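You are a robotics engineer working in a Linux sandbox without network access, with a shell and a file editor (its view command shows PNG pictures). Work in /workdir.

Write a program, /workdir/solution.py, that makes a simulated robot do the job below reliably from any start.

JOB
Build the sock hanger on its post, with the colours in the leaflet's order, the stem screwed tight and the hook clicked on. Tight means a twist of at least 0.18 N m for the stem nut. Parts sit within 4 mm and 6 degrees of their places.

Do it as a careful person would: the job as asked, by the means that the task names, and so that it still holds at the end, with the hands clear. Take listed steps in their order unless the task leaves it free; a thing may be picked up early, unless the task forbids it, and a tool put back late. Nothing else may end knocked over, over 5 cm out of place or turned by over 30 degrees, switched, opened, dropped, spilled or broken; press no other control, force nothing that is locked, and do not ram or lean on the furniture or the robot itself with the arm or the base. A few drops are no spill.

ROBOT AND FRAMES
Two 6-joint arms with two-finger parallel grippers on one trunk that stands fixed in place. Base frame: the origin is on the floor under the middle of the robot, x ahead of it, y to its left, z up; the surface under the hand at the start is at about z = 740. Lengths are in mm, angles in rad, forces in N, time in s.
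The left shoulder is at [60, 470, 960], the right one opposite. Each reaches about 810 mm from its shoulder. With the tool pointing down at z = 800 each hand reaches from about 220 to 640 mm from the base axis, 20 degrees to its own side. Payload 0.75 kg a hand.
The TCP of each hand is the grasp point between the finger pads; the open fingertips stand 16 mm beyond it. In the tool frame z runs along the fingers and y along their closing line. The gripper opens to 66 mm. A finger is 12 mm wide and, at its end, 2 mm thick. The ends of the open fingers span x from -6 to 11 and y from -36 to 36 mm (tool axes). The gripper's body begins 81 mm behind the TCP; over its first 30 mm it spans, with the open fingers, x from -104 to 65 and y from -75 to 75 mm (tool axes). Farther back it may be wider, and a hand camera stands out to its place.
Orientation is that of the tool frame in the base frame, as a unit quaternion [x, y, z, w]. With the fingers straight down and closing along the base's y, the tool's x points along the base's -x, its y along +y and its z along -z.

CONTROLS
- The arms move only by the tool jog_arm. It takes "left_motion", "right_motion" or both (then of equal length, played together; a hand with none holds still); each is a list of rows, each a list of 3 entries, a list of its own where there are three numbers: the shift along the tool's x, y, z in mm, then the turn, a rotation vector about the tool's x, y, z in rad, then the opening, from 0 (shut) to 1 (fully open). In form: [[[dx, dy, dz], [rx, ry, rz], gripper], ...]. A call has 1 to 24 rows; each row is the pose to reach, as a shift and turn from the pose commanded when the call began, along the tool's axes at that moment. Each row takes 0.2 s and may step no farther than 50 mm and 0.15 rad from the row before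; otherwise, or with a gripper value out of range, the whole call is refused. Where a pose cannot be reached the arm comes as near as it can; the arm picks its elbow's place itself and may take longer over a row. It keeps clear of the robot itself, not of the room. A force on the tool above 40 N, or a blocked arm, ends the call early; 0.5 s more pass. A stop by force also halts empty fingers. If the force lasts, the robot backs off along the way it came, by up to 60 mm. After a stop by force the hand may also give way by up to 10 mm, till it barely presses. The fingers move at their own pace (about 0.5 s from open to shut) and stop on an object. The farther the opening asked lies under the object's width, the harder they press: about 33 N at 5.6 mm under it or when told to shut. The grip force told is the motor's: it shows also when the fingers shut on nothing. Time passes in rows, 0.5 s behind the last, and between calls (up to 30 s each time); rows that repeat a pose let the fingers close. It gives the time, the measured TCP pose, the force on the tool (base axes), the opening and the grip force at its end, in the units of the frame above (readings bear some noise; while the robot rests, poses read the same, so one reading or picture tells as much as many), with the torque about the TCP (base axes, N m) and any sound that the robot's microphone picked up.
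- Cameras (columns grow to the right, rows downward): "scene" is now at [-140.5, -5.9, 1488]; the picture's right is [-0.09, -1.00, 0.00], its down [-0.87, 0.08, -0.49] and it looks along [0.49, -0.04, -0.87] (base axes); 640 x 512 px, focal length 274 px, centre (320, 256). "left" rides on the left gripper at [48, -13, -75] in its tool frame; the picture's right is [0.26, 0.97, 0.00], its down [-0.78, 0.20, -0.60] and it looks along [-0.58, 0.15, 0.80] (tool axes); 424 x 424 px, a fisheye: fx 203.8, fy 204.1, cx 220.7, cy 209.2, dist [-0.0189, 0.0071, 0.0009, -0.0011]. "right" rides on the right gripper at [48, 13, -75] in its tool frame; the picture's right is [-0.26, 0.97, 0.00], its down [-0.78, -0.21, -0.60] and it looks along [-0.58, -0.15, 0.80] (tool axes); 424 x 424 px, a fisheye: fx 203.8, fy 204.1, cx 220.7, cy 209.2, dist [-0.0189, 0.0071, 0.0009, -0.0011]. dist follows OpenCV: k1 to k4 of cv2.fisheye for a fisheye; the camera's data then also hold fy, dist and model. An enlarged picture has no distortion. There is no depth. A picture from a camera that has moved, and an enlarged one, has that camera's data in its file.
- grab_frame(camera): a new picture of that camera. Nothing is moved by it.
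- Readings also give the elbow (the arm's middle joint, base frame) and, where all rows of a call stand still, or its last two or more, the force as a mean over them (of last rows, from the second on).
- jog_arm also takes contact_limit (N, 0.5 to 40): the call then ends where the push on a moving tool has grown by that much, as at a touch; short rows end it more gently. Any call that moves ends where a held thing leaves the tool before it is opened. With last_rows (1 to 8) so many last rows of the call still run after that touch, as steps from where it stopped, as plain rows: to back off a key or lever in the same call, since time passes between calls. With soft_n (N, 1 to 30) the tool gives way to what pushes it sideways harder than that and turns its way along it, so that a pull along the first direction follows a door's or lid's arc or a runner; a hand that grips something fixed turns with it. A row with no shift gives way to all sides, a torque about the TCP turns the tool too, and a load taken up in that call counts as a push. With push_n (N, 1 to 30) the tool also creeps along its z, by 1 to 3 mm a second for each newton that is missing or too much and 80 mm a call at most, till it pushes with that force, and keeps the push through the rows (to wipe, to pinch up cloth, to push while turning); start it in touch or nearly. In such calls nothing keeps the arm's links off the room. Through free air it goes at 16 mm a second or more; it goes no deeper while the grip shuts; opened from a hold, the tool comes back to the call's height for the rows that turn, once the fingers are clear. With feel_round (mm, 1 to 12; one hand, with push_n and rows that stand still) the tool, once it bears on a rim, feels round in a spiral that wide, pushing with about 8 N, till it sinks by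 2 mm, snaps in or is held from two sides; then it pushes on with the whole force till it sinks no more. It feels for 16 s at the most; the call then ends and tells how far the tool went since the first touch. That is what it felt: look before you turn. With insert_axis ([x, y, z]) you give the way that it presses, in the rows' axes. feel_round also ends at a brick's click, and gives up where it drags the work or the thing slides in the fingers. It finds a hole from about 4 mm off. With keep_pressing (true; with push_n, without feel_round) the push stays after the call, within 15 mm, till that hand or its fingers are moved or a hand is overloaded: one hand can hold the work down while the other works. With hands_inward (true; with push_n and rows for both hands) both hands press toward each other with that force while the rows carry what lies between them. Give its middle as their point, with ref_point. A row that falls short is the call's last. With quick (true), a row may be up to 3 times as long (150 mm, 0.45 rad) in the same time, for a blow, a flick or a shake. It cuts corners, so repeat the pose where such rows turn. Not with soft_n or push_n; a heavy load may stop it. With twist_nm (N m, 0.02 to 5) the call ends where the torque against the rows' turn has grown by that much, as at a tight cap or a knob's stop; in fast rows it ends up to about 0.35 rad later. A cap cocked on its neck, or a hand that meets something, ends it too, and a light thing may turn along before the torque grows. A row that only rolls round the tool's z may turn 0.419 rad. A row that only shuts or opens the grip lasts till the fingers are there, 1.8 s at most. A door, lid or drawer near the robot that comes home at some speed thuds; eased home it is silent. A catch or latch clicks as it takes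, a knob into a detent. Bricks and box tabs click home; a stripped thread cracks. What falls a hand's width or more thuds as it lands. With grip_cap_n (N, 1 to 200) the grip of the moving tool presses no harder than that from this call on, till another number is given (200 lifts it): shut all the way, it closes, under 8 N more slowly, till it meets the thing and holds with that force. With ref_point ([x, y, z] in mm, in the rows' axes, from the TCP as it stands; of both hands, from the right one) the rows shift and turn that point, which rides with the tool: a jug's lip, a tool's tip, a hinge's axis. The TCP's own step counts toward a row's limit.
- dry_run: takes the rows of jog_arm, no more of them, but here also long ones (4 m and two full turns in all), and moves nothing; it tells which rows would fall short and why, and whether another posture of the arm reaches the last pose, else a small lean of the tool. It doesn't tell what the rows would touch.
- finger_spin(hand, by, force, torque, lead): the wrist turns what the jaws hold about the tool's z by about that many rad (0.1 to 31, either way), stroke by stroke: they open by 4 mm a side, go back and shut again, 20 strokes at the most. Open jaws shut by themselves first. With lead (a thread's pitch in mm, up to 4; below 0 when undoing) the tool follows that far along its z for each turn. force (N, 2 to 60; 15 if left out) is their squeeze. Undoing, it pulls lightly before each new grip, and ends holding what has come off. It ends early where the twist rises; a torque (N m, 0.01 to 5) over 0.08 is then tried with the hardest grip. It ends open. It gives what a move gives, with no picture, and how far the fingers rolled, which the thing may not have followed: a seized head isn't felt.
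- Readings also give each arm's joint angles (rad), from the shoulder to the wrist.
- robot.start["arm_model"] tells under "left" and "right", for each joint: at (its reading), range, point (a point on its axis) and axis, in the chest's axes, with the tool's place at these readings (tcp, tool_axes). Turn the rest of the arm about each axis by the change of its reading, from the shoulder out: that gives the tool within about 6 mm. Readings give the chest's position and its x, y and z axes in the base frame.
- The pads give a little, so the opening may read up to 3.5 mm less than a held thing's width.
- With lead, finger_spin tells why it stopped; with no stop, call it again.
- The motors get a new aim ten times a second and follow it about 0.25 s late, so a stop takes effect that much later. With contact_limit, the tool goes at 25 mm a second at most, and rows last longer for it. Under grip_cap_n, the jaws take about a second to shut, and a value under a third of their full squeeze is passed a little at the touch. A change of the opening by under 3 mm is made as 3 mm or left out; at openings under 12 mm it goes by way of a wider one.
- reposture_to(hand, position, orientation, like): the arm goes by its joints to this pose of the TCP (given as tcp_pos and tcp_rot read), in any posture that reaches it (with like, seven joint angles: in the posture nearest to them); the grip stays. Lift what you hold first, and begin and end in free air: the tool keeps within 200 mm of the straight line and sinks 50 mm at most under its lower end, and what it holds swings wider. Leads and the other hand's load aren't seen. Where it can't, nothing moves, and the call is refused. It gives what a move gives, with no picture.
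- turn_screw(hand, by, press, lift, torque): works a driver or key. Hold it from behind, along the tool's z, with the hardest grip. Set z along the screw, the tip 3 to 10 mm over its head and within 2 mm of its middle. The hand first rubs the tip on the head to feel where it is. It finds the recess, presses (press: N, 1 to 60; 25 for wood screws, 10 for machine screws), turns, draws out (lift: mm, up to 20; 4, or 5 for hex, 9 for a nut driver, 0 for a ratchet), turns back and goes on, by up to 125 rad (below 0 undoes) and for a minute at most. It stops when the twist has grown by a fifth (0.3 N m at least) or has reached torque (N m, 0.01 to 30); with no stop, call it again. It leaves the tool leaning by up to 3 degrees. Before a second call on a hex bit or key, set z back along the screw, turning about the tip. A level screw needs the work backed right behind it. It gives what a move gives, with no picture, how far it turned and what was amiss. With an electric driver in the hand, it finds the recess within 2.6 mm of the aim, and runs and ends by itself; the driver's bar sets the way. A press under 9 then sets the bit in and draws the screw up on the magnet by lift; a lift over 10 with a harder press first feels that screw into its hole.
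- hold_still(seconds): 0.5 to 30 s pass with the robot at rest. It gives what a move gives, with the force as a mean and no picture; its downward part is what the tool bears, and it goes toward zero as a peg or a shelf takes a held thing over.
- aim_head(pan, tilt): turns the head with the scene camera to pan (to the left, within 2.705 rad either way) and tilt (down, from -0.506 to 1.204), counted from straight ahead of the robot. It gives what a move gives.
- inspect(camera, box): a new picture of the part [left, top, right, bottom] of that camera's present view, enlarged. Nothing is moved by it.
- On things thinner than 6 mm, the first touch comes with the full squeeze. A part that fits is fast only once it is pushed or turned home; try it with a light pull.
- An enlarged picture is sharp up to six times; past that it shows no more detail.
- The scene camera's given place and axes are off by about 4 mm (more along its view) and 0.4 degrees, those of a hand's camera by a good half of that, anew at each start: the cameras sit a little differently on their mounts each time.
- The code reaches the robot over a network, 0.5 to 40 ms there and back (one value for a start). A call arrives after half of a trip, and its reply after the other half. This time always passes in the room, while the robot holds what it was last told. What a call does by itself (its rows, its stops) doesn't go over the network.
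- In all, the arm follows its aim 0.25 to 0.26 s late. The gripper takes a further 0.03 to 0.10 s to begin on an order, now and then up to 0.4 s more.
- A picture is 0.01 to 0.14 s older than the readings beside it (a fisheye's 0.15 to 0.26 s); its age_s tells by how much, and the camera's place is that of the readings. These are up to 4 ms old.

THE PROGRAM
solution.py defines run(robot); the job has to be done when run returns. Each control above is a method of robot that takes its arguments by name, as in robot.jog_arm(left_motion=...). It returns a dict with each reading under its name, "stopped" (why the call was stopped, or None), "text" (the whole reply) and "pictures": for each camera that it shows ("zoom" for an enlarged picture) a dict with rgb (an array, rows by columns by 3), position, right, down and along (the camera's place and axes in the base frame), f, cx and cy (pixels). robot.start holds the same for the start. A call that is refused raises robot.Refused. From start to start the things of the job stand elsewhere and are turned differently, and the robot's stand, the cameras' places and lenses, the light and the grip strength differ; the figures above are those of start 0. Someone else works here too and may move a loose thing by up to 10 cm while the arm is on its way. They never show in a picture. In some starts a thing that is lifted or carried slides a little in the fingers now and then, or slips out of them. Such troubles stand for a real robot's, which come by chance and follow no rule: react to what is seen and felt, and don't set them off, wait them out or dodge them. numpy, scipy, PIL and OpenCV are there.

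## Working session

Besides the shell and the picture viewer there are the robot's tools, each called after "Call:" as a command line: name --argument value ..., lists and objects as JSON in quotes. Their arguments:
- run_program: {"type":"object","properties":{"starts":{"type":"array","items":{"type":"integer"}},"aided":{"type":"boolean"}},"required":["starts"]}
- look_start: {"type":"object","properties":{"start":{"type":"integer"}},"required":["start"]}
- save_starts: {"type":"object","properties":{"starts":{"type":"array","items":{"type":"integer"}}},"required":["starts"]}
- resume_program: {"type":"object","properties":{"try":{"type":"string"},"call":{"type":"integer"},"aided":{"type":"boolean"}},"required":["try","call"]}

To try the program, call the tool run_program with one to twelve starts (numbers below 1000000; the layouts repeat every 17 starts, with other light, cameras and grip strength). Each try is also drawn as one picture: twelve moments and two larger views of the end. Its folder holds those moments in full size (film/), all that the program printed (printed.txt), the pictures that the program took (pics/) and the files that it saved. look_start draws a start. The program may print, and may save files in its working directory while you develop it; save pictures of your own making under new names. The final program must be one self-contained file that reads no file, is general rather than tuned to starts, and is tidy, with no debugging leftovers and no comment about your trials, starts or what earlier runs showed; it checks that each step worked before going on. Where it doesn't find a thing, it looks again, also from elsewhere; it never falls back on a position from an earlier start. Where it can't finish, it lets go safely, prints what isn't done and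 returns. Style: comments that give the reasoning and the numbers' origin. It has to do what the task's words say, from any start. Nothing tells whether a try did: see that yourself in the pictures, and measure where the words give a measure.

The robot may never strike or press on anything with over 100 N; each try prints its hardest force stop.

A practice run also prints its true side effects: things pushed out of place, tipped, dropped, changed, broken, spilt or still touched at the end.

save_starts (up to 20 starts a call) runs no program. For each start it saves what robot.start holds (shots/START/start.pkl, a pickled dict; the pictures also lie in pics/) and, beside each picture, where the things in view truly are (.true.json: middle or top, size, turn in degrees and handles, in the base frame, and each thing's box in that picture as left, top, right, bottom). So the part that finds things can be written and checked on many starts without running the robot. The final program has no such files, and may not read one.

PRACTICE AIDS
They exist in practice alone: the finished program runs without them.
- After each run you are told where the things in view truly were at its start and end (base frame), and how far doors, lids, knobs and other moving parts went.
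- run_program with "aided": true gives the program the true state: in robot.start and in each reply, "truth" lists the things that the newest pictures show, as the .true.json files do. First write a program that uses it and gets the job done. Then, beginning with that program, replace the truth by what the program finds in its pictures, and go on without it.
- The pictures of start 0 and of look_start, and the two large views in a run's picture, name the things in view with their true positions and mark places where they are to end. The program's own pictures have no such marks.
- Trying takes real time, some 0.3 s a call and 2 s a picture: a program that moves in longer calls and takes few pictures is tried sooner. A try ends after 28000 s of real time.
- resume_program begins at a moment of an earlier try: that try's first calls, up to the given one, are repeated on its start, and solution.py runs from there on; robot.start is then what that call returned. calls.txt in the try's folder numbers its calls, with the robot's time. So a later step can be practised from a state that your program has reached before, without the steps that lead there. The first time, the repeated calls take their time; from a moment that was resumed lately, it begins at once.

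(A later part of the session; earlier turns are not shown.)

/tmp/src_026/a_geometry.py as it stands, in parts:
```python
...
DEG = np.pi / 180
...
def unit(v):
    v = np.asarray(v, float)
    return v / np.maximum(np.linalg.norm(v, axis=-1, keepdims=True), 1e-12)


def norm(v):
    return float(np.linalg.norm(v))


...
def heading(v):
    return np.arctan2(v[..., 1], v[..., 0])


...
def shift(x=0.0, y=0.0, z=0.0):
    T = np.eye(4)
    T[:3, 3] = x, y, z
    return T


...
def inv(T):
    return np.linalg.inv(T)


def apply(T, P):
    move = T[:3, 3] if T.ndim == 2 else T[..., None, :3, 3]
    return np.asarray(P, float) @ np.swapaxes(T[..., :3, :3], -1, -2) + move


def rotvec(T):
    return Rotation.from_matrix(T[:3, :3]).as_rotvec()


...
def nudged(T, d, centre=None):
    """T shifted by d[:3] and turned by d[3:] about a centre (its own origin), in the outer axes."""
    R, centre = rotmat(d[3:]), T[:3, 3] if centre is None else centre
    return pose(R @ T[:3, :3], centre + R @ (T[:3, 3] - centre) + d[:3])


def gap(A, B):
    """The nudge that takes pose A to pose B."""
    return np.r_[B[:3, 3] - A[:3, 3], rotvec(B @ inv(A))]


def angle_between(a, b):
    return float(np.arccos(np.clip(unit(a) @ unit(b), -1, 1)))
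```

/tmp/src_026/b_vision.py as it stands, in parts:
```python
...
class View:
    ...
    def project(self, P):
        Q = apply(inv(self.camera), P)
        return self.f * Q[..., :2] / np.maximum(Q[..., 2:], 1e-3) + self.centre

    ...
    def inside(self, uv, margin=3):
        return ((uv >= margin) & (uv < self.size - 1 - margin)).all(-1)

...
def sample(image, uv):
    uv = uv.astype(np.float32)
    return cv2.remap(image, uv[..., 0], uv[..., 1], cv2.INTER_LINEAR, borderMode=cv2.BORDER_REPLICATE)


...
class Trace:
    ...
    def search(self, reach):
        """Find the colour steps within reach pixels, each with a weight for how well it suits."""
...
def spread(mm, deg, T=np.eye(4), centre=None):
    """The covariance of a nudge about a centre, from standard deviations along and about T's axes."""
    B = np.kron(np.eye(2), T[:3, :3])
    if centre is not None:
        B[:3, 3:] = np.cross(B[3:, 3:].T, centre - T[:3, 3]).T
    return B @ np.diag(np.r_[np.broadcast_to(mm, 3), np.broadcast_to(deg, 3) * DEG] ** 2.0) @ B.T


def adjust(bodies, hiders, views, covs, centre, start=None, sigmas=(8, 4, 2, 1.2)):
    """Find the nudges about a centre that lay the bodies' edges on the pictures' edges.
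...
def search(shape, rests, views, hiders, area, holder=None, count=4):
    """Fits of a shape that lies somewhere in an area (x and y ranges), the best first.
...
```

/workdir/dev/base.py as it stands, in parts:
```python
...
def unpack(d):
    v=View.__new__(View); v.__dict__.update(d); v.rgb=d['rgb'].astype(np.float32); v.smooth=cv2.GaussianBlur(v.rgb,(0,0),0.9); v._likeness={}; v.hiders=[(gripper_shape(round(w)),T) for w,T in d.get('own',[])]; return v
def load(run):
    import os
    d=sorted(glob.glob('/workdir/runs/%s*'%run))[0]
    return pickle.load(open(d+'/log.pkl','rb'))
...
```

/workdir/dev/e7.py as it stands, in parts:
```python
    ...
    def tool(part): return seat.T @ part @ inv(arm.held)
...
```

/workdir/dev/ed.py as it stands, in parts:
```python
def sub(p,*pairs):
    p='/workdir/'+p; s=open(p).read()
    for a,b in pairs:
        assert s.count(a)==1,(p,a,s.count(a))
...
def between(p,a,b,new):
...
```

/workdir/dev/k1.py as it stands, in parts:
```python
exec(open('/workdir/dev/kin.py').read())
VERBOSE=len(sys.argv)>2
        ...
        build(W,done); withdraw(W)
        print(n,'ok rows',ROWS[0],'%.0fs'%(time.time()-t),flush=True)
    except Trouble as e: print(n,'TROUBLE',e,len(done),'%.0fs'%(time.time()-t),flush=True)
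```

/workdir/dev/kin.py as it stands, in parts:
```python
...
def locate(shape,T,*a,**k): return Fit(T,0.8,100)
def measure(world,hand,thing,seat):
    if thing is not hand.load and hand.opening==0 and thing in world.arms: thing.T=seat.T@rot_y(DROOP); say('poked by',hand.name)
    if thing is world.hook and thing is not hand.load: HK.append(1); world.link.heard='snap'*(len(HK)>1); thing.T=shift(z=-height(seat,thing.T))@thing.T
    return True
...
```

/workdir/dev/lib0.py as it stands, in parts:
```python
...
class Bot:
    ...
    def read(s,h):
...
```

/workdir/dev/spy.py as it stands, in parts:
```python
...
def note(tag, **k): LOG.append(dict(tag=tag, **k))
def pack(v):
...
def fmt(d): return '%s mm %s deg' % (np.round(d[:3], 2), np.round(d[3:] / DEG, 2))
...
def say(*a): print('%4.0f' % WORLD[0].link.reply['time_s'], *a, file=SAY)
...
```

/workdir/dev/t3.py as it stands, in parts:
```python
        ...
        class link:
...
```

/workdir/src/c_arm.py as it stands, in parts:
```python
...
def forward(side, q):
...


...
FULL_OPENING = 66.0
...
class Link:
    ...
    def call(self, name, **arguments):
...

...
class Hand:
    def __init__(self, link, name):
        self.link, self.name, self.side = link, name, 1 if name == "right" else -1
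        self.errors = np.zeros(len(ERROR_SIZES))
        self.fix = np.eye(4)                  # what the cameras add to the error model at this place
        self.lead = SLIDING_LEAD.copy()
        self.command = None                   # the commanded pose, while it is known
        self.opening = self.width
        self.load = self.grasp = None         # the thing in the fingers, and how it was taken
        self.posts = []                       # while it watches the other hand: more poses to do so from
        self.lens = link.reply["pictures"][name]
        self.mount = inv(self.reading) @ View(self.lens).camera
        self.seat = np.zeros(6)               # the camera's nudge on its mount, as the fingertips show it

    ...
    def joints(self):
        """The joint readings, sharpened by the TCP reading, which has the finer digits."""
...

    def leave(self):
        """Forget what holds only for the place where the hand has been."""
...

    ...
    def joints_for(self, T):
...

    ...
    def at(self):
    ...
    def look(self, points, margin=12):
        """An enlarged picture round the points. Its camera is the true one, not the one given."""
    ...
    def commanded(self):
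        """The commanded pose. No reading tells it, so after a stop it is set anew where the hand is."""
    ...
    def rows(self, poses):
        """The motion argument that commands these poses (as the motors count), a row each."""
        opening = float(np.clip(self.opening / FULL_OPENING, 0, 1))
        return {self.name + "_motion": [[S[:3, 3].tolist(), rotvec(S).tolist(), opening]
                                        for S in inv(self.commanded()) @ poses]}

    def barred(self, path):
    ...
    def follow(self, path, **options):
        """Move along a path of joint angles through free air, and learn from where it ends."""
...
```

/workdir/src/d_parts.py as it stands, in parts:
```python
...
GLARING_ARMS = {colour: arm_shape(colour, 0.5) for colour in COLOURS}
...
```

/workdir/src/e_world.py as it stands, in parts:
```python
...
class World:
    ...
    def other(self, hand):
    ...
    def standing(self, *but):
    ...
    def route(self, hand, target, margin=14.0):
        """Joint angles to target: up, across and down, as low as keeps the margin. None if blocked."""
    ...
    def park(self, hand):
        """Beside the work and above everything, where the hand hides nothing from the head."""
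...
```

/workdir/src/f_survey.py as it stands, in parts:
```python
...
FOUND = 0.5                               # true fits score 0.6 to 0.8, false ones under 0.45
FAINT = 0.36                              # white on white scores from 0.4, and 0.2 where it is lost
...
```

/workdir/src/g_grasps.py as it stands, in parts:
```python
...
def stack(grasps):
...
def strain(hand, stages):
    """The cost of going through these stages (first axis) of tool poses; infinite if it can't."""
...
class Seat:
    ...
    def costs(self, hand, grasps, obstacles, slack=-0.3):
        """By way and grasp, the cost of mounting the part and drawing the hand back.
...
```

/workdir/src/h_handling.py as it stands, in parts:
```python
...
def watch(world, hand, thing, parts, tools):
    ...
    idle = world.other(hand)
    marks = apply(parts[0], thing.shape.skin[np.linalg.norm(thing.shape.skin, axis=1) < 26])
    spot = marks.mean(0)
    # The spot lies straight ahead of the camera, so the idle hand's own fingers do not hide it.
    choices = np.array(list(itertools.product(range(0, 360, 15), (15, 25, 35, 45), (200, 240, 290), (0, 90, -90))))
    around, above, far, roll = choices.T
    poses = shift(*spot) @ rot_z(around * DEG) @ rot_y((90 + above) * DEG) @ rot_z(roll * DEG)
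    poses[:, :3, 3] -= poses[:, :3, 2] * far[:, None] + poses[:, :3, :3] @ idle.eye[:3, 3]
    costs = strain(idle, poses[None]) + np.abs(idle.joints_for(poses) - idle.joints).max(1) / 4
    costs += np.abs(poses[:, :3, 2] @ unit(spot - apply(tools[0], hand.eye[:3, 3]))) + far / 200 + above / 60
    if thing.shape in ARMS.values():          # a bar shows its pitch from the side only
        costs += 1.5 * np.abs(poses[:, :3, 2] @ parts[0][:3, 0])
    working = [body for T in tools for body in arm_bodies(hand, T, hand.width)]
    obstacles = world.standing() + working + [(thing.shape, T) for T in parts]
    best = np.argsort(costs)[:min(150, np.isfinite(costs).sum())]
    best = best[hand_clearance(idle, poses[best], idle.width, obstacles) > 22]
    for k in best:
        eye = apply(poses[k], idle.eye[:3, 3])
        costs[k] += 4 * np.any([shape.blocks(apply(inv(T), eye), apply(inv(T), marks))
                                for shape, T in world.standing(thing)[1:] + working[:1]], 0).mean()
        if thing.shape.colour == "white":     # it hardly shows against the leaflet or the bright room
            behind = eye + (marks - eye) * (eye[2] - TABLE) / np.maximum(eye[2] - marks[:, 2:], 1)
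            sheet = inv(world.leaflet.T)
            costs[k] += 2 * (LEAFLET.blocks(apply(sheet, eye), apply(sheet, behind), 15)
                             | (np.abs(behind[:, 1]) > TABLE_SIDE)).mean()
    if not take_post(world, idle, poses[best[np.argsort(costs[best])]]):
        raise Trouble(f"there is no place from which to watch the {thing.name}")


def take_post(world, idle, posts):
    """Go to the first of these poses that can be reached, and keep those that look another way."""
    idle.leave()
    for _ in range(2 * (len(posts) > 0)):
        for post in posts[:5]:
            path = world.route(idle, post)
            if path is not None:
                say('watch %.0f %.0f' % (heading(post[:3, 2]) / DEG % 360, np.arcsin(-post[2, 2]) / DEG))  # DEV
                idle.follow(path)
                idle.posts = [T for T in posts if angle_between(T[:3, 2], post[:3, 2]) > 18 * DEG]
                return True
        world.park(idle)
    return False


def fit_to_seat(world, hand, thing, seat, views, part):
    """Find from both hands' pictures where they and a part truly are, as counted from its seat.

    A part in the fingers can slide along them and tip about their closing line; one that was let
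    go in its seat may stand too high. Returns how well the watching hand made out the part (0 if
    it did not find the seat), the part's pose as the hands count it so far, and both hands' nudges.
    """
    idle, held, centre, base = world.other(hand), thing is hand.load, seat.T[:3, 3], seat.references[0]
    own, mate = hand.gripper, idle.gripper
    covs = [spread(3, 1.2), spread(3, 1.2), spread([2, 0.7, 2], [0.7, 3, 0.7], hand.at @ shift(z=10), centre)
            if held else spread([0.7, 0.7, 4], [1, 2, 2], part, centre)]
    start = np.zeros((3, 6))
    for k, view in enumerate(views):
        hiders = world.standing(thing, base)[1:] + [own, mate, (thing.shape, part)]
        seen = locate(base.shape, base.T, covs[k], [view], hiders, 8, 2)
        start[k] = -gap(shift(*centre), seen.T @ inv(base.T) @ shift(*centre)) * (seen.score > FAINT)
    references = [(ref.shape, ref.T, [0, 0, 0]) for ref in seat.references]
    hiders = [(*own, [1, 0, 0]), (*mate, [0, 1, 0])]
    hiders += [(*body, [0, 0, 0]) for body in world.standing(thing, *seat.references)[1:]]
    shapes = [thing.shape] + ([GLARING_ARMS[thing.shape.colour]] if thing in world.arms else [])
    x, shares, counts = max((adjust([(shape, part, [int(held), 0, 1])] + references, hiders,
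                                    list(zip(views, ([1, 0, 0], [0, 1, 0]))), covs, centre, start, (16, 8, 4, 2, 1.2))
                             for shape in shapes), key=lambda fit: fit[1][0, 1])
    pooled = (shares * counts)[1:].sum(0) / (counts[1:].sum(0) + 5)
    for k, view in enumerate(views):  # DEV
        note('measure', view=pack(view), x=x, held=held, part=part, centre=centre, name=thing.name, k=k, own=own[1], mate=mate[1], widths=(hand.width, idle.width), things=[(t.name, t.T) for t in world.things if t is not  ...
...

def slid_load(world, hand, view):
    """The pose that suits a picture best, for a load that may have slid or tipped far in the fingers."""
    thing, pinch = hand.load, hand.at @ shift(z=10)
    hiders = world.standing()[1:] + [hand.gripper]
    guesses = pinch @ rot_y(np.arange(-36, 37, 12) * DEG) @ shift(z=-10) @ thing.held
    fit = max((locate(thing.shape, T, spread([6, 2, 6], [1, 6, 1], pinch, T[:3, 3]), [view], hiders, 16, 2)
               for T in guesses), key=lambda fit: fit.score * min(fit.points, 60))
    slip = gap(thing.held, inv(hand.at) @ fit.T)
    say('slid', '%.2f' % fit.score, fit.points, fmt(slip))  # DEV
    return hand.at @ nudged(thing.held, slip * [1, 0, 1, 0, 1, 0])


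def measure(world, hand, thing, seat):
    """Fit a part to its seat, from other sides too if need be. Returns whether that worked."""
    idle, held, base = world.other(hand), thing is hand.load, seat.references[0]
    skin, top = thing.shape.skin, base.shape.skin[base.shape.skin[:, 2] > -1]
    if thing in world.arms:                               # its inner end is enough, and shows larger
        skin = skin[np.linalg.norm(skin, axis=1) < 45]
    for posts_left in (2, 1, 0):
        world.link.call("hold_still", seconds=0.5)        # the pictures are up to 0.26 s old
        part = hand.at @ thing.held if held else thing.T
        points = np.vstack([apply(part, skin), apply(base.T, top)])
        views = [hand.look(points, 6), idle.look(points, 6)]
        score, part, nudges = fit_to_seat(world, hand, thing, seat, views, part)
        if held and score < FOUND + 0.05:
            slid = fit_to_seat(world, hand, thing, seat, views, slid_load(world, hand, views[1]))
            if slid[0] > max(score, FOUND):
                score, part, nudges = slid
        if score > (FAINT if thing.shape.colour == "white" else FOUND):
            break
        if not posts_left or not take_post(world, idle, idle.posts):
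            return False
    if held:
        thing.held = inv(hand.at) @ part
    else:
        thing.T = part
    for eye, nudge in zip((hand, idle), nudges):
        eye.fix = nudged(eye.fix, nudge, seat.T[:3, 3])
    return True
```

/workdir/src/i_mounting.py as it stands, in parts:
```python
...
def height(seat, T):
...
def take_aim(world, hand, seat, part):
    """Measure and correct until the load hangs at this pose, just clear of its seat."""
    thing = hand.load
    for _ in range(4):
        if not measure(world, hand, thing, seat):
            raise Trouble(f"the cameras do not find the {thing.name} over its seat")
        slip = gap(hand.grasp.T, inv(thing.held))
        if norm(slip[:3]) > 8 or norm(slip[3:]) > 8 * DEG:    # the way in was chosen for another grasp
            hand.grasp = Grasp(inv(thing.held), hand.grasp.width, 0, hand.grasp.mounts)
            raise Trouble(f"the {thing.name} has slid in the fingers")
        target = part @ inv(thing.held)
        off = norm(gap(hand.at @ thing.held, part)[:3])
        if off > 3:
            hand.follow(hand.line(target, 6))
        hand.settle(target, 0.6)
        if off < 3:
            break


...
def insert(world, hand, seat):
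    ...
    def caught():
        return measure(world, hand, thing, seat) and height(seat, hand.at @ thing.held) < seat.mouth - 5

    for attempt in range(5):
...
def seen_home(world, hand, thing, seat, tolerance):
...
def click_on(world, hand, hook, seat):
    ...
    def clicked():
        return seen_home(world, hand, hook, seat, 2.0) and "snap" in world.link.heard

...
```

View /workdir/pics/m.png

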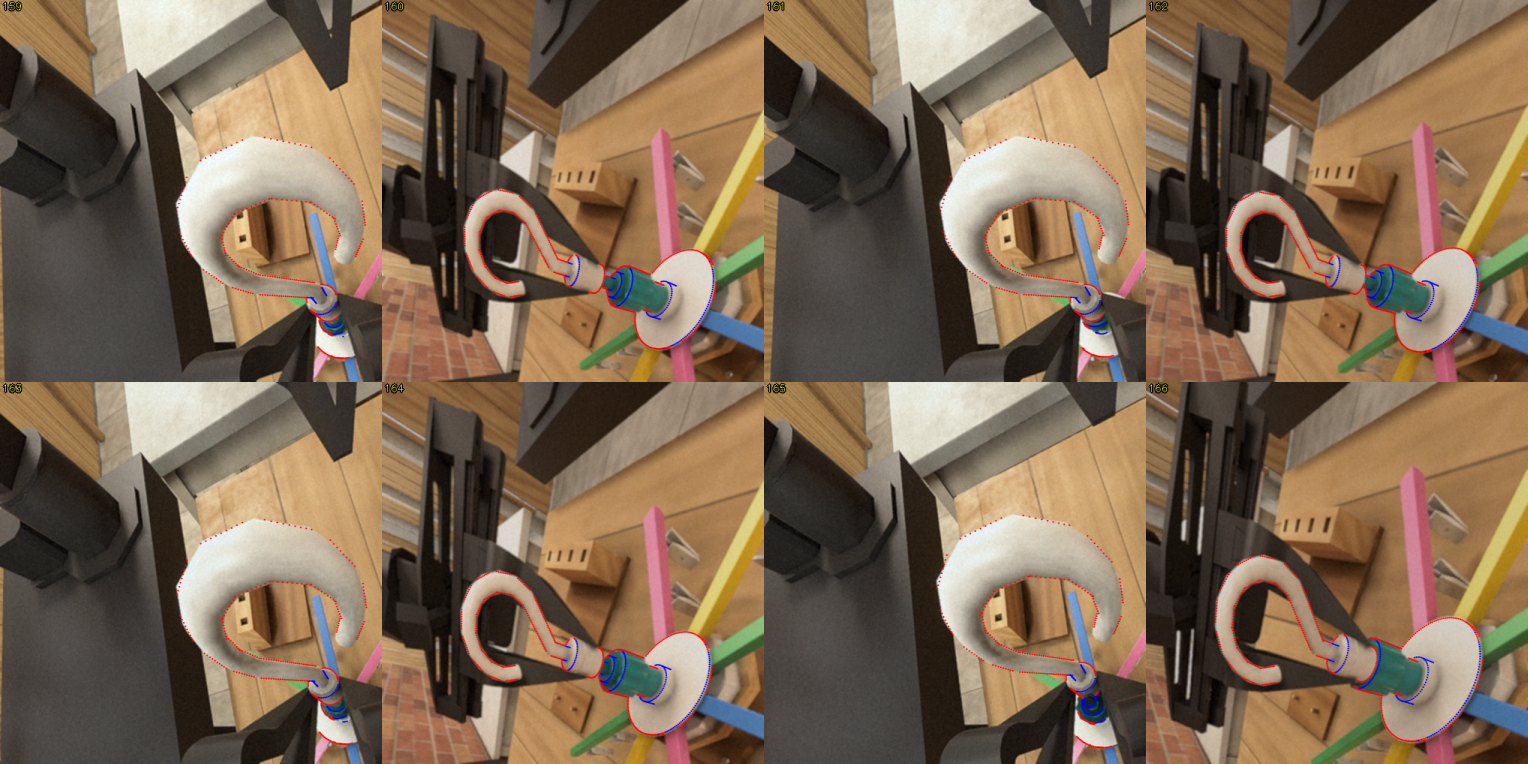

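```bash
cd /workdir && export OMP_NUM_THREADS=1 OPENBLAS_NUM_THREADS=1; cat > /tmp/q4.py <<'E'
__name__='x'
exec(open('/workdir/dev/showm.py').read())
L=load('027_start306'); M=[e for e in L if e['tag']=='measure']
ref=None
for i in range(100,112,2):
    e=M[i]; v=unpack(e['view']); x=e['x']; c=e['centre']
    cam=nudged(v.camera,x[0],c); tool=nudged(e['own'],x[0],c); part=nudged(nudged(e['part'],x[2],c),x[0],c)
    w=unpack(M[i+1]['view']); cam2=nudged(w.camera,x[1],c)
    print(i,'q',v.joints.round(3),'part',(part[:3,3]-c).round(1),'axis',(part[:3,2]/DEG).round(1)[:2],'| idle',fmt(x[1]))
    print('    true-read',fmt(gap(forward(1,v.joints),tool)), 'z',tool[:3,2].round(2),'y',tool[:3,1].round(2))
    g=np.stack(np.meshgrid(np.arange(150,520,0.5),np.arange(-100,400,0.5)),-1); P=np.dstack([g,np.full(g.shape[:2],740.)])
    def ortho(C):
        v.camera=C; uv=v.project(P); return np.log(sample(v.smooth,uv).mean(2)+10), v.inside(uv,10)
    if ref is None: F=cam@inv(v.given); 
    A,B=ortho(cam),ortho(F@v.given)
    if ref is None: ref=A; continue
    for name,(im,m) in (('fitted',A),('read',B)):
        sel=np.s_[620:900,220:440]
        s=cv2.phaseCorrelate(np.float32(ref[0][sel]),np.float32(im[sel]),cv2.createHanningWindow((220,280),cv2.CV_32F))
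        print('    ',name,np.round(np.array(s[0])/2,1),round(s[1],2),m[sel].mean())
    if i==102: cv2.imwrite('/workdir/pics/m.png',np.uint8(np.exp(np.hstack([ref[0],A[0]])).clip(0,255)))
E
python3 /tmp/q4.py
```

```text
100 q [0.7  0.53 1.38 0.83 0.83 1.85] part [-1.9  0.  28.7] axis [-1.9 -0.5] | idle [-0.98 -2.75  6.97] mm [ 1.07 -0.59 -0.36] deg
    true-read [ 0.48  1.95 -0.88] mm [ 0.25 -2.49  1.87] deg z [ 0.02  0.73 -0.69] y [1.   0.   0.03]
102 q [0.71 0.52 1.43 0.83 0.76 1.9 ] part [ 0.6 -4.7 14. ] axis [-0.9 -2.7] | idle [ 0.35 -3.33 -2.68] mm [1.19 0.27 0.78] deg
    true-read [ 1.13 -2.6  -4.01] mm [ 2.88 -2.5   0.82] deg z [ 0.07  0.75 -0.66] y [ 1.   -0.09  0.01]
     fitted [ 0.1 -0. ] 0.2 1.0
     read [1.6 0.1] 0.16 1.0
104 q [0.73 0.54 1.37 0.73 0.79 2.  ] part [-0.4  2.9 19.4] axis [-1.2  2. ] | idle [-0.28  2.69  2.21] mm [-0.78 -0.29 -0.09] deg
    true-read [ 0.78  0.65 -0.87] mm [ 0.94 -2.43  0.66] deg z [ 0.07  0.69 -0.72] y [ 1.   -0.08  0.02]
     fitted [ 0.3 -0.1] 0.18 1.0
     read [-0.  0.] 0.23 1.0
106 q [0.72 0.53 1.41 0.8  0.76 1.93] part [ 0.2 -4.3 11.8] axis [-0.9 -1.7] | idle [ 0.12 -2.8  -2.1 ] mm [0.78 0.32 0.24] deg
    true-read [ 1.42 -2.66 -4.14] mm [ 2.89 -2.51  0.26] deg z [ 0.08  0.74 -0.67] y [ 1.   -0.1   0.01]
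     fitted [0.1 0.1] 0.24 1.0
     read [ 0.1 -0. ] 0.33 1.0
108 q [0.73 0.54 1.38 0.76 0.78 1.96] part [-1.5  3.7 14.8] axis [-1.6  0.9] | idle [-0.86  2.07  2.25] mm [-0.43 -0.54 -0.28] deg
    true-read [ 0.07  0.1  -0.89] mm [ 1.42 -2.64  0.47] deg z [ 0.08  0.71 -0.7 ] y [ 1.   -0.08  0.02]
     fitted [ 0.4 -0.1] 0.19 1.0
     read [ 0.  -0.2] 0.29 1.0
110 q [0.74 0.57 1.39 0.81 0.72 1.9 ] part [-0.2 13.   3.5] axis [-2.3 -0. ] | idle [0.55 0.96 1.89] mm [ 0.51  0.26 -0.33] deg
    true-read [0.77 1.94 1.82] mm [ 1.27 -2.45  0.71] deg z [ 0.08  0.72 -0.69] y [ 1.   -0.08  0.03]
     fitted [0.4 0. ] 0.24 1.0
     read [ 0.2 -0. ] 0.29 1.0
```

```bash
cd /workdir && python3 dev/showm.py 027_start306 102,104,106,108 1 4 && python3 - <<'E'
import cv2,numpy as np
im=cv2.imread('/workdir/pics/m.png'); w=im.shape[1]//4
cv2.imwrite('/workdir/pics/m.png',np.hstack([cv2.resize(im[420:636,k*w+440:k*w+636],None,fx=2,fy=2,interpolation=cv2.INTER_CUBIC) for k in range(4)]))
E
```

```text
130
```

View /workdir/pics/m.png

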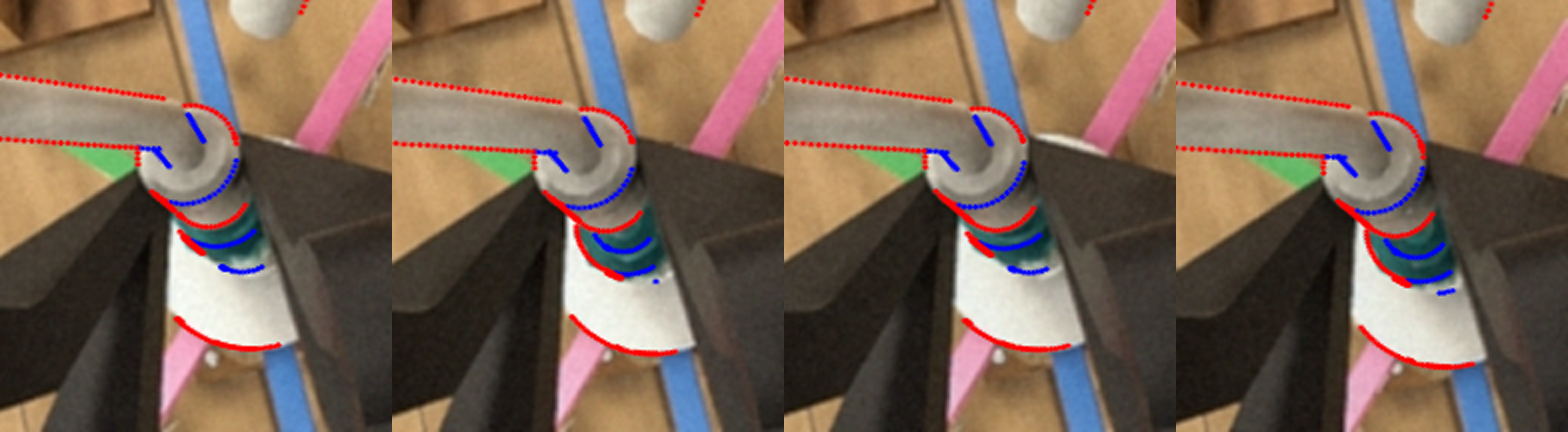

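```bash
cd /workdir && cat > dev/st1.py <<'E'
import glob,re,sys
import numpy as np
for d in sorted(x for p in sys.argv[1:] for x in glob.glob('/workdir/runs/%s_*'%p)):
    name=''; out=[]; cur=None
    for l in open(d+'/say.txt'):
        w=l.split()
        if len(w)<2: continue
        if w[1]=='plan': name=w[2][:2] if w[3] not in('peg',) else 'a'
        if w[1]=='way': cur=[name,[],'']; out.append(cur)
        if cur is None: continue
        if w[1]=='measure' and not cur[2]:
            t=re.search(r'tool \[(.*?)\]',l).group(1); cur[1].append(np.linalg.norm([float(x) for x in t.split()][:2]))
        if w[1]=='deep': cur[2]='z%.0f'%float(re.search(r'\[(.*?)\]',l).group(1).split()[2])
        if w[1]=='felt': cur[2]+=' FELT'
    A=[c for c in out if c[0]=='a']
    print(d[14:],'arms',''.join(str(len(c[1])) for c in A),'|',' | '.join('%s %s %s'%(c[0],','.join('%.1f'%x for x in c[1]),c[2]) for c in out if c[0]!='a'))
E
python3 dev/st1.py 023 024 027
```

```text
023_start104 arms 22222232242 | di 2.8,0.5 z23 FELT | st 0.7,0.4 z7 | ho 0.6,0.2 z13 FELT
023_start105 arms 22222222232 | di 4.8,11.9  | di 1.4,1.1 z23 FELT | st 0.8,0.4 z7 | ho 1.0,1.0  | ho 1.6,0.1  | ho 1.9,0.1  | ho 1.8,0.7  | ho 1.8,0.1  | ho 1.9,0.4 
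023_start109 arms 3222222000000 | 
023_start111 arms 22222233242222 | di 0.7,0.5 z25 FELT | st 0.4,0.1 z8 | ho 1.3,0.9 z4
024_start204 arms 23232223222 | di 1.0,0.3 z26 | st 1.3,0.3 z8 | ho 0.6,5.0,0.4,2.0 
024_start205 arms 222224322 | di 0.8,0.1,0.1,0.1 z24 | st 1.0,0.5 z8 | ho 0.5,0.3 z3
024_start208 arms 32224332 | 
024_start209 arms 4222222223 | di 1.8,0.3 z23 | st 1.7,0.2,0.6 z8 | ho 4.2,4.2,0.1,0.1 z4
024_start212 arms 32232422 | di 2.3,0.1 z22 | st 2.5,0.2,0.2 z8 | ho 2.4,0.3,0.4,0.1 z2
024_start214 arms 46222224223 | di 2.8,0.2,0.3 z22 | st 1.1,0.3,0.3,0.3 z7 | ho 1.5,0.4,0.6,0.5 z2
024_start215 arms 232323324 | di 2.5,0.2 z23 | st 1.9,0.2,0.3,0.4 z8 | ho 0.9,0.1 z1
024_start216 arms 2222222222 | di 0.7,0.2 z24 | st 2.0,0.3 z8 | ho 0.8,0.4,0.3,0.3 z3
024_start217 arms 24 | 
024_start218 arms 32232222 | di 1.9,0.3 z23 | st 1.1,0.3 z7
024_start219 arms 3222222222 | di 2.0 z23 | st 0.9,0.9 z8 | ho 1.3,1.4,0.1 z5
024_start220 arms 22222 | 
027_start302 arms 33222221244322 | di 0.3,0.2 z25 | st 1.4,0.6 z16 FELT | ho 0.9,1.0 z3
027_start304 arms 2322222222 | di 1.6,0.3 z25 | st 0.5,0.1 z8 | ho 1.6,0.2,0.3 z12 FELT
027_start306 arms 232424222 | di 2.6,0.4,0.1 z22 | st 2.2,0.3 z8 | ho 1.3,4.0,2.9,3.0 z12 FELT
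027_start310 arms 2222224322 | di 1.1,0.3 z25 | st 1.4,0.3 z9 | ho   | ho 0.9,1.3,0.1 z2
```

```bash
cd /workdir && awk '$1>=250 && $1<=325' runs/027_start310/say.txt | grep -v DRY | cut -c1-200; awk '$1>=1290' runs/027_start310/say.txt | grep -v DRY | cut -c1-200 | head -14; echo; awk '$1>=545 && $1<=725' runs/027_start302/say.txt | grep -v DRY | cut -c1-190; python3 - <<'E'
import pickle,numpy as np
np.set_printoptions(precision=1,suppress=True)
L=pickle.load(open('/workdir/runs/027_start310/log.pkl','rb'))
for i,e in enumerate(L):
    if e['tag']=='snap' and e['label']=='trouble' and (e['time']<300 or e['time']>1300):
        prev=[s for s in L[:i] if s['tag']=='sight'][-1]; nxt=[s for s in L[i:] if s['tag']=='sight'][0]
        print(e['time'],prev['T'][:3].ravel(),nxt['T'][:3].ravel())
E
```

```text
 254 measure [0.78 0.79 0.77 0.64] [ 93 108 338 253] tool [-0.52  0.61  0.25] mm [-0.12 -0.06 -0.47] deg part [ 0.4  -0.25  0.08] mm [ 1.49 -1.76  0.18] deg
 254   seated blue peg arm True [0.26 0.39 0.43] mm [1.77 1.49 0.18] deg
 254 plan green peg arm left [3,9/-15o] 1.8 
 265 sight green peg arm 2 0.76 [ 1.39 -1.97 -2.31] mm [-0.49 -0.71  0.21] deg
 271 close left width 10.9 [0.39 0.05 0.13] mm [ 0.1  -0.01 -0.07] deg
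 272 HEARD None stopped in row 5 (left hand): the held thing left the tool; the commanded pose is now the measured one
 272 TROUBLE the left arm was stopped: stopped in row 5 (left hand): the held thing left the tool; the commanded pose is now the measured one 
 292 plan green peg arm left [17,9/-20o] 2.4 
 303 sight green peg arm 2 0.77 [-14.21 -10.8   14.81] mm [-0.25  2.15  0.66] deg
 303 plan green peg arm left [3,9/-15o] 1.3 
 306 sight green peg arm 2 0.79 [ 0.03  0.01 -0.24] mm [-0.01 -1.34  0.49] deg
 311 close left width 10.9 [-0.08  0.12  0.03] mm [-0.02  0.01  0.02] deg
 313 way 0 [0.98 0.98 1.18 1.18 1.27 1.27 1.47 1.47 1.78 1.78]
 318 watch 45 15
1300 sight hook 2 0.62 [-1.95  0.55  0.62] mm [-0.33  0.43  0.33] deg
1305 close right width 16.9 [-0.29 -0.02 -1.52] mm [-0.28 -0.03  0.1 ] deg
1307 way 11 [0.22 0.23 0.23 0.23 0.32 0.4  0.41 0.53 1.09]
1316 HEARD None stopped in row 16 (right hand): the held thing left the tool; the commanded pose is now the measured one
1316 TROUBLE the right arm was stopped: stopped in row 16 (right hand): the held thing left the tool; the commanded pose is now the measured one 
1330 plan hook right [0,13/-16t] 0.9 
1336 sight hook 2 0.74 [-0.52  1.34  0.48] mm [10.63 -8.14  0.89] deg
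1336 plan hook right [-0,13/+16o] 0.9 
1340 sight hook 2 0.65 [0.49 0.23 0.25] mm [ 0.93 -0.33 -0.08] deg
1346 close right width 16.9 [ 0.38 -0.62  0.5 ] mm [ 0.15  0.04 -0.13] deg
1348 way 18 [0.32 0.32 0.32 0.32 0.34 0.34 0.84 0.85 0.85 0.88]
1352 watch 270 35
1357 measure [0.6  0.69 0.7  0.76] [285 296 136 298] tool [-0.22 -0.9   1.17] mm [ 2.87  0.41 -0.1 ] deg part [ 0.74 -3.27  1.71] mm [-1.91 -0.49 -0.21] deg
1363 measure [0.61 0.7  0.69 0.71] [287 290 104 252] tool [ 0.36  1.25 -0.07] mm [-1.37  0.47 -0.57] deg part [ 0.32  0.24 -0.17] mm [ 0.14 -0.02 -0.43] deg

 547 sight yellow peg arm 2 0.75 [ 0.35  0.74 -1.06] mm [ 0.26  0.13 -0.03] deg
 554 close right width 10.7 [0.58 0.6  0.22] mm [ 0.15 -0.07  0.  ] deg
 555 way 4 [1.53 1.65 1.73 1.85 2.33]
 567 watch 270 15
 574 measure [0.73 0.76 0.72 0.65] [ 43 140 132 155] tool [0.87 1.28 0.91] mm [-0.11  0.18 -0.4 ] deg part [ 2.51  1.38 -9.14] mm [ -0.7  -12.17  -3.28] deg
 574 TROUBLE the yellow peg arm has slid in the fingers 
 586 way 4 [1.49 1.69 2.02 2.22 2.29]
 588 watch 270 15
 593 measure [0.74 0.75 0.71 0.65] [ 42 139 135 168] tool [ 1.38  1.53 -0.75] mm [-0.29 -0.21 -0.12] deg part [0.47 0.09 0.95] mm [ 0.1  -1.05  0.05] deg
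 599 measure [0.74 0.77 0.71 0.62] [ 43 126 144 151] tool [ 0.13 -0.2   0.01] mm [0.03 0.1  0.09] deg part [ 0.03 -0.2  -0.19] mm [-0.05 -0.29 -0.1 ] deg
 607   deep [-2.61  0.71 13.88] mm [-0.17  0.38  0.14] deg
 608 measure [0.71 0.78 0.73 0.68] [ 43 102 113 156] tool [-0.49 -0.27  1.59] mm [ 0.34  0.55 -0.62] deg part [-2.04  0.09 -0.28] mm [0.33 4.51 0.25] deg
 616 measure [0.79 0.73 0.71 0.68] [ 94  81 160 147] tool [ 0.39 -0.39 -0.17] mm [-0.11 -0.22  0.19] deg part [-0.55 -0.21  0.36] mm [ 0.2  -1.08 -0.  ] deg
 616   seated yellow peg arm True [0.55 0.21 0.4 ] mm [-0.2   1.08 -0.  ] deg
 616 plan pink peg arm left [10,9/+5o] 2.9 
 631 sight pink peg arm 2 0.79 [-0.41  0.92 -4.27] mm [-0.14 -0.68 -0.25] deg
 637 close left width 10.7 [ 0.7   0.76 -0.72] mm [-0.31  0.11 -0.11] deg
 639 way 4 [1.97 2.17 2.77]
 642 watch 105 15
 650 measure [0.57 0.73 0.3  0.64] [ 71 160  22 131] tool [ 3.98 -4.46  6.67] mm [ 1.62 -2.1  -0.33] deg part [-2.68 -1.01 -2.7 ] mm [-1.15  2.6  -1.17] deg
 657 measure [0.57 0.7  0.43 0.63] [ 69 151  21 128] tool [-4.06  5.74 -4.15] mm [-1.72  1.65  0.08] deg part [0.89 1.65 1.82] mm [ 1.67 -1.39  0.76] deg
 661 measure [0.59 0.74 0.36 0.63] [ 76 123  16 127] tool [ 2.67 -4.69 -2.52] mm [ 2.85 -0.86  0.07] deg part [-1.66  1.07  3.89] mm [-1.3   1.91 -0.72] deg
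 667 measure [0.62 0.75 0.15 0.62] [ 80 114  32 127] tool [ 2.44 -5.07 -2.02] mm [-0.35 -2.43  1.2 ] deg part [-1.29  1.43  3.  ] mm [-0.86  1.74 -1.25] deg
 667 TROUBLE the pink peg arm has slid in the fingers 
 681 way 5 [2.67 2.87 3.47]
 682 watch 105 15
 690 measure [0.69 0.76 0.54 0.66] [ 85 158  26 132] tool [ 0.47 -2.07 -3.09] mm [1.62 0.69 0.02] deg part [ 3.1   1.96 -0.47] mm [ 2.17 -3.21  2.14] deg
 696 measure [0.64 0.76 0.1  0.64] [ 84 112  13 129] tool [ 5.77 -4.72  1.34] mm [-0.04 -0.74 -1.06] deg part [-3.75 -3.    0.92] mm [-0.2   0.12  0.04] deg
 701 measure [0.68 0.76 0.09 0.64] [ 73 101  15 130] tool [-0.71 -9.48 -5.25] mm [ 0.35 -1.82  0.36] deg part [2.36 5.21 5.94] mm [-0.86  1.52 -0.57] deg
 704 measure [0.69 0.75 0.14 0.62] [ 85  97  34 125] tool [ 0.47 -1.85 -1.51] mm [-0.34  0.26 -0.48] deg part [0.27 0.99 1.45] mm [ 0.54 -0.45  0.48] deg
 704 TROUBLE the pink peg arm has slid in the fingers 
272.5 [  1.   -0.1   0.  343.2   0.1   1.    0.  305.6  -0.   -0.    1.  810.5] [  1.   -0.1   0.  341.9   0.1   1.    0.  304.8  -0.    0.    1.  813.4]
1315.7 [  -0.7    0.1    0.7  498.4    0.7    0.1    0.7 -426.9    0.     1.
   -0.1  750.9] [  -0.7   -0.2   -0.7  566.    -0.7   -0.2    0.7 -363.9   -0.2    1.
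   -0.   749. ]
```

```bash
cd /workdir && grep -h "seated hook\|seated stem" runs/02[347]*/say.txt | cut -c1-100 | sort -k3,3 | awk '{$1="";print}' | grep True | cut -c1-60; cat > /tmp/ed3.py <<'E'
exec(open('/workdir/dev/ed.py').read())
sub('src/c_arm.py',
('''        opening = float(np.clip(self.opening / FULL_OPENING, 0, 1))
        return {self.name + "_motion": [[S[:3, 3].tolist(), rotvec(S).tolist(), opening]
                                        for S in inv(self.commanded()) @ poses]}
''','''        rows, turn = [], np.zeros(3)
        for S in inv(self.commanded()) @ poses:
            short_way = rotvec(S)                         # past half a turn it has to go on the long way round
            turn = min(short_way, short_way - 2 * np.pi * unit(short_way), key=lambda v: norm(v - turn))
            rows.append([S[:3, 3].tolist(), turn.tolist(), float(np.clip(self.opening / FULL_OPENING, 0, 1))])
        return {self.name + "_motion": rows}
'''),
('''# while it watches the other hand: more poses to do so from''','''# while it watches the other hand: (cost, pose) to do so from'''))
sub('src/h_handling.py',
('''    costs = strain(idle, poses[None]) + np.abs(idle.joints_for(poses) - idle.joints).max(1) / 4
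    costs += np.abs(poses[:, :3, 2] @ unit(spot - apply(tools[0], hand.eye[:3, 3]))) + far / 200 + above / 60
''','''    costs = strain(idle, poses[None]) + far / 200 + above / 60
    costs += np.abs(poses[:, :3, 2] @ unit(spot - apply(tools[0], hand.eye[:3, 3])))
'''),
('''    best = np.argsort(costs)[:min(150, np.isfinite(costs).sum())]
''','''    best = np.nonzero(np.isfinite(costs))[0]
'''),
('''poses[best[np.argsort(costs[best])]]):''','''list(zip(costs[best], poses[best]))):'''))
between('src/h_handling.py','def take_post(','def slid_load(','''def take_post(world, idle, posts):
    """Go to the best of these (cost, pose) that can be reached; next time, one that looks another way is better."""
    for tries in (5, 12) if posts else ():
        for _, post in sorted(posts, key=lambda p: p[0] + np.abs(idle.joints_for(p[1]) - idle.joints).max() / 4)[:tries]:
            idle.leave()
            path = world.route(idle, post)
            if path is not None:
                say('watch %.0f %.0f' % (heading(post[:3, 2]) / DEG % 360, np.arcsin(-post[2, 2]) / DEG))  # DEV
                idle.follow(path)
                idle.posts = [(cost + 4 * max(0.0, 1 - angle_between(T[:3, 2], post[:3, 2]) / (60 * DEG)), T)
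                              for cost, T in posts]
                return True
        world.park(idle)
    return False


# The unknown nudges: of the working hand, the watching hand, the part, and the watcher at its former post.
WORKER, WATCHER, PART, FORMER = np.eye(4)


def fit_to_seat(world, hand, thing, seat, views, part):
    """Find from two (view, nudge) where the hands and a part truly are, as counted from its seat.

    A part in the fingers can slide along them and tip about their closing line; one that was let
    go in its seat may stand too high. Returns how well the second view made out the part (0 if it
    did not find the seat), the part's pose as the hands count it so far, and both hands' nudges.
    """
    idle, held, centre, base = world.other(hand), thing is hand.load, seat.T[:3, 3], seat.references[0]
    own, mate, placed = hand.gripper, idle.gripper, spread(3, 1.2)
    play = (spread([2, 0.7, 2], [0.7, 3, 0.7], hand.at @ shift(z=10), centre) if held
            else spread([0.7, 0.7, 4], [1, 2, 2], part, centre))
    start = np.zeros((4, 6))
    for view, mix in views:
        hiders = world.standing(thing, base)[1:] + [own, mate, (thing.shape, part)]
        seen = locate(base.shape, base.T, placed, [view], hiders, 8, 2)
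        start -= np.outer(mix, gap(shift(*centre), seen.T @ inv(base.T) @ shift(*centre))) * (seen.score > FAINT)
    references = [(ref.shape, ref.T, np.zeros(4)) for ref in seat.references]
    hiders = [(*own, WORKER), (*mate, WATCHER)]
    hiders += [(*body, np.zeros(4)) for body in world.standing(thing, *seat.references)[1:]]
    shapes = [thing.shape] + ([GLARING_ARMS[thing.shape.colour]] if thing in world.arms else [])
    x, shares, counts = max((adjust([(shape, part, PART + held * WORKER)] + references, hiders, views,
                                    [placed, placed, play, placed], centre, start, (16, 8, 4, 2, 1.2))
                             for shape in shapes), key=lambda fit: fit[1][0, 1])
    pooled = (shares * counts)[1:].sum(0) / (counts[1:].sum(0) + 5)
    for view, mix in views:  # DEV
        note('measure', view=pack(view), x=x, held=held, part=part, centre=centre, name=thing.name, k=mix.argmax(), own=own[1], mate=mate[1], widths=(hand.width, idle.width), things=[(t.name, t.T) for t in world.things if t is not thing], refs=[r.name for r in seat.references])  # DEV
    say('measure' + '2' * int(views[0][1][3]), np.r_[shares[0], pooled], np.r_[counts[0], counts[1:].sum(0)].astype(int), 'tool', fmt(x[0]), 'part', fmt(x[2]))  # DEV
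    return shares[0, 1] * (pooled[1] > FAINT), nudged(part, x[2], centre), x[:2]


''')
between('src/h_handling.py','def measure(',None,'''def measure(world, hand, thing, seat, two_sides=False):
    """Fit a part to its seat, from other posts too if need be. Returns whether that worked.

    One side view tells the distance badly, and the working hand's own camera may see too little
    of the seat past its fingers to make up for that. Where it matters, two side views do.
    """
    idle, held, base, former = world.other(hand), thing is hand.load, seat.references[0], None
    skin, top = thing.shape.skin, base.shape.skin[base.shape.skin[:, 2] > -1]
    if thing in world.arms:                               # its inner end is enough, and shows larger
        skin = skin[np.linalg.norm(skin, axis=1) < 45]
    for posts_left in range(2 + two_sides, -1, -1):
        world.link.call("hold_still", seconds=0.5)        # the pictures are up to 0.26 s old
        part = hand.at @ thing.held if held else thing.T
        points = np.vstack([apply(part, skin), apply(base.T, top)])
        side = idle.look(points, 6)
        views = [(former, FORMER) if former else (hand.look(points, 6), WORKER), (side, WATCHER)]
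        score, part, nudges = fit_to_seat(world, hand, thing, seat, views, part)
        if held and score < FOUND + 0.05:
            slid = fit_to_seat(world, hand, thing, seat, views, slid_load(world, hand, side))
            if slid[0] > max(score, FOUND):
                score, part, nudges = slid
        if score > (FAINT if thing.shape.colour == "white" else FOUND):
            if held:
                thing.held = inv(hand.at) @ part
            else:
                thing.T = part
            for eye, nudge in zip((hand, idle), nudges):
                eye.fix = nudged(eye.fix, nudge, seat.T[:3, 3])
            if former or not two_sides:
                return True
            former = side
        if not posts_left or not take_post(world, idle, idle.posts):
            break
    return former is not None
''')
sub('src/i_mounting.py',
('''    for _ in range(4):
        if not measure(world, hand, thing, seat):''','''    for turn in range(4):
        if not measure(world, hand, thing, seat, two_sides=turn > 0):'''),
('''        if off < 3:
            break
''','''        if turn and off < 3:
            break
'''),
('''        return measure(world, hand, thing, seat) and height(seat, hand.at @ thing.held) < seat.mouth - 5
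''','''        """Well below the rim; had it slid down outside, it would be over 12 mm off to one side."""
        seen = measure(world, hand, thing, seat)
        x, y, z = (inv(seat.T) @ hand.at @ thing.held)[:3, 3]
        return seen and z < seat.mouth - 5 and np.hypot(x, y) < 7
'''),
('''seen_home(world, hand, hook, seat, 2.0) and "snap"''','''seen_home(world, hand, hook, seat, 3.0) and "snap"'''))
sub('dev/kin.py',("def measure(world,hand,thing,seat):\n","def measure(world,hand,thing,seat,two_sides=False):\n    if two_sides:\n        i=world.other(hand); z=i.at[:3,2]; ok=take_post(world,i,i.posts); SIDES.append(int(angle_between(z,i.at[:3,2])/DEG) if ok else -1)\n"),("HK=[]","HK=[]; SIDES=[]"))
sub('dev/k1.py',("'%.0fs'%(time.time()-t),flush=True)\n    except","'%.0fs'%(time.time()-t),SIDES,flush=True); SIDES.clear()\n    except"))
E
python3 /tmp/ed3.py && python3 dev/build.py && python3 dev/t13.py; export OMP_NUM_THREADS=1 OPENBLAS_NUM_THREADS=1
(python3 dev/k1.py '[0,5,13]' > /tmp/ka.txt 2>&1 &  python3 dev/k1.py '[2,8,15]' > /tmp/kb.txt 2>&1; wait); cat /tmp/ka.txt /tmp/kb.txt | grep -v "^The\|stroke"
```

```text
 seated hook True [-0.2 0.04 1.05] mm [-1.6 0.16 91.43] deg
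 seated hook True [-0.63 -0.08 0.75] mm [-0.84 -0.86 90.45] 
 seated hook True [ 0.28 -0.63 0.82] mm [ 1.62 -0.38 108.99]
 seated hook True [-0.19 0.36 0.46] mm [ 0.43 1.05 89.9 ] de
 seated hook True [-0.02 -0.41 0.19] mm [ 0.26 -0.57 159.67]
 seated hook True [-0.18 0.08 1.86] mm [ -0.64 1.06 159.32] 
 seated hook True [ 0.18 -0.48 0.59] mm [ 1.69 -0.88 161.94]
 seated hook True [-0.07 -0.44 0.14] mm [ 0.29 -1.18 109.68]
 seated hook True [-0.63 0.23 1.18] mm [-1.37 -0.66 90.52] d
 seated hook True [-0.16 -0.54 0.31] mm [ -0.32 -0.57 171.24
 seated hook True [ 0.06 -0.44 1.14] mm [ 0.47 -0.31 -179.85
 seated hook True [-0.07 0.41 0.57] mm [ -0.63 -0.46 -179.96
 seated stem nut True [-0.41 1.6 -0.29] mm [-1.98 1.13 0.83]
 seated stem nut True [ 0.27 -0.78 0.5 ] mm [ 0.93 -0.05 0.3
 seated stem nut True [ 1.13 -1.23 0.32] mm [ 1.12 0.25 -0.4
 seated stem nut True [ 0.28 0.28 -0.08] mm [ 0.22 -1.08 0.9
 seated stem nut True [-0.79 0.69 0.01] mm [-0.28 0.08 0.22]
 seated stem nut True [ 0.35 0.77 -0.73] mm [0.26 0.63 3.31]
 seated stem nut True [-0.34 -0.5 0.54] mm [-0.15 -0.03 -0.6
 seated stem nut True [-0.37 1.15 0.26] mm [-1.11 0.99 -0.13
 seated stem nut True [ 0.47 0.97 -0.24] mm [-0.74 -0.59 -0.
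 seated stem nut True [-0.08 1. -0.42] mm [-1.08 -0.72 -0.44
 seated stem nut True [ 1.15 -0.7 0.82] mm [ 0.91 0.48 -1.12
 seated stem nut True [-0.38 0.26 0.48] mm [-0.43 0.28 0.23]
 seated stem nut True [-0. 0.46 -0.29] mm [-0.02 -0.03 -0.11
 seated stem nut True [0.15 0.37 0.41] mm [-0.16 -0.05 0.01]
 seated stem nut True [-0.21 1.73 0. ] mm [0.35 0.16 0.17] d
 seated stem nut True [-0.36 -0.5 -0.47] mm [0.64 0.17 1.05]
1 stem nut 6895
0 ok rows 3573 82s [100, 113, 57, 100, 83, 57, 81, 70, 43, 43, 70]
5 ok rows 3788 64s [68, 68, 57, 57, 57, 72, 43, 48, 72, 72, 40]
    rack green peg arm [-5.7] [-15  35  20] [11.47] 8.0
13 ok rows 3532 67s [69, 68, 57, 57, 57, 57, 100, 57, 43, 28, 41]
2 ok rows 3397 65s [113, 86, 57, 86, 86, 57, 57, 57, 43, 100, 62]
8 ok rows 4016 60s [58, 58, 57, 57, 28, 57, 57, 57, 43, 72, 51]
15 ok rows 3682 63s [68, 68, 43, 43, 72, 57, 57, 57, 43, 72, 51]
```

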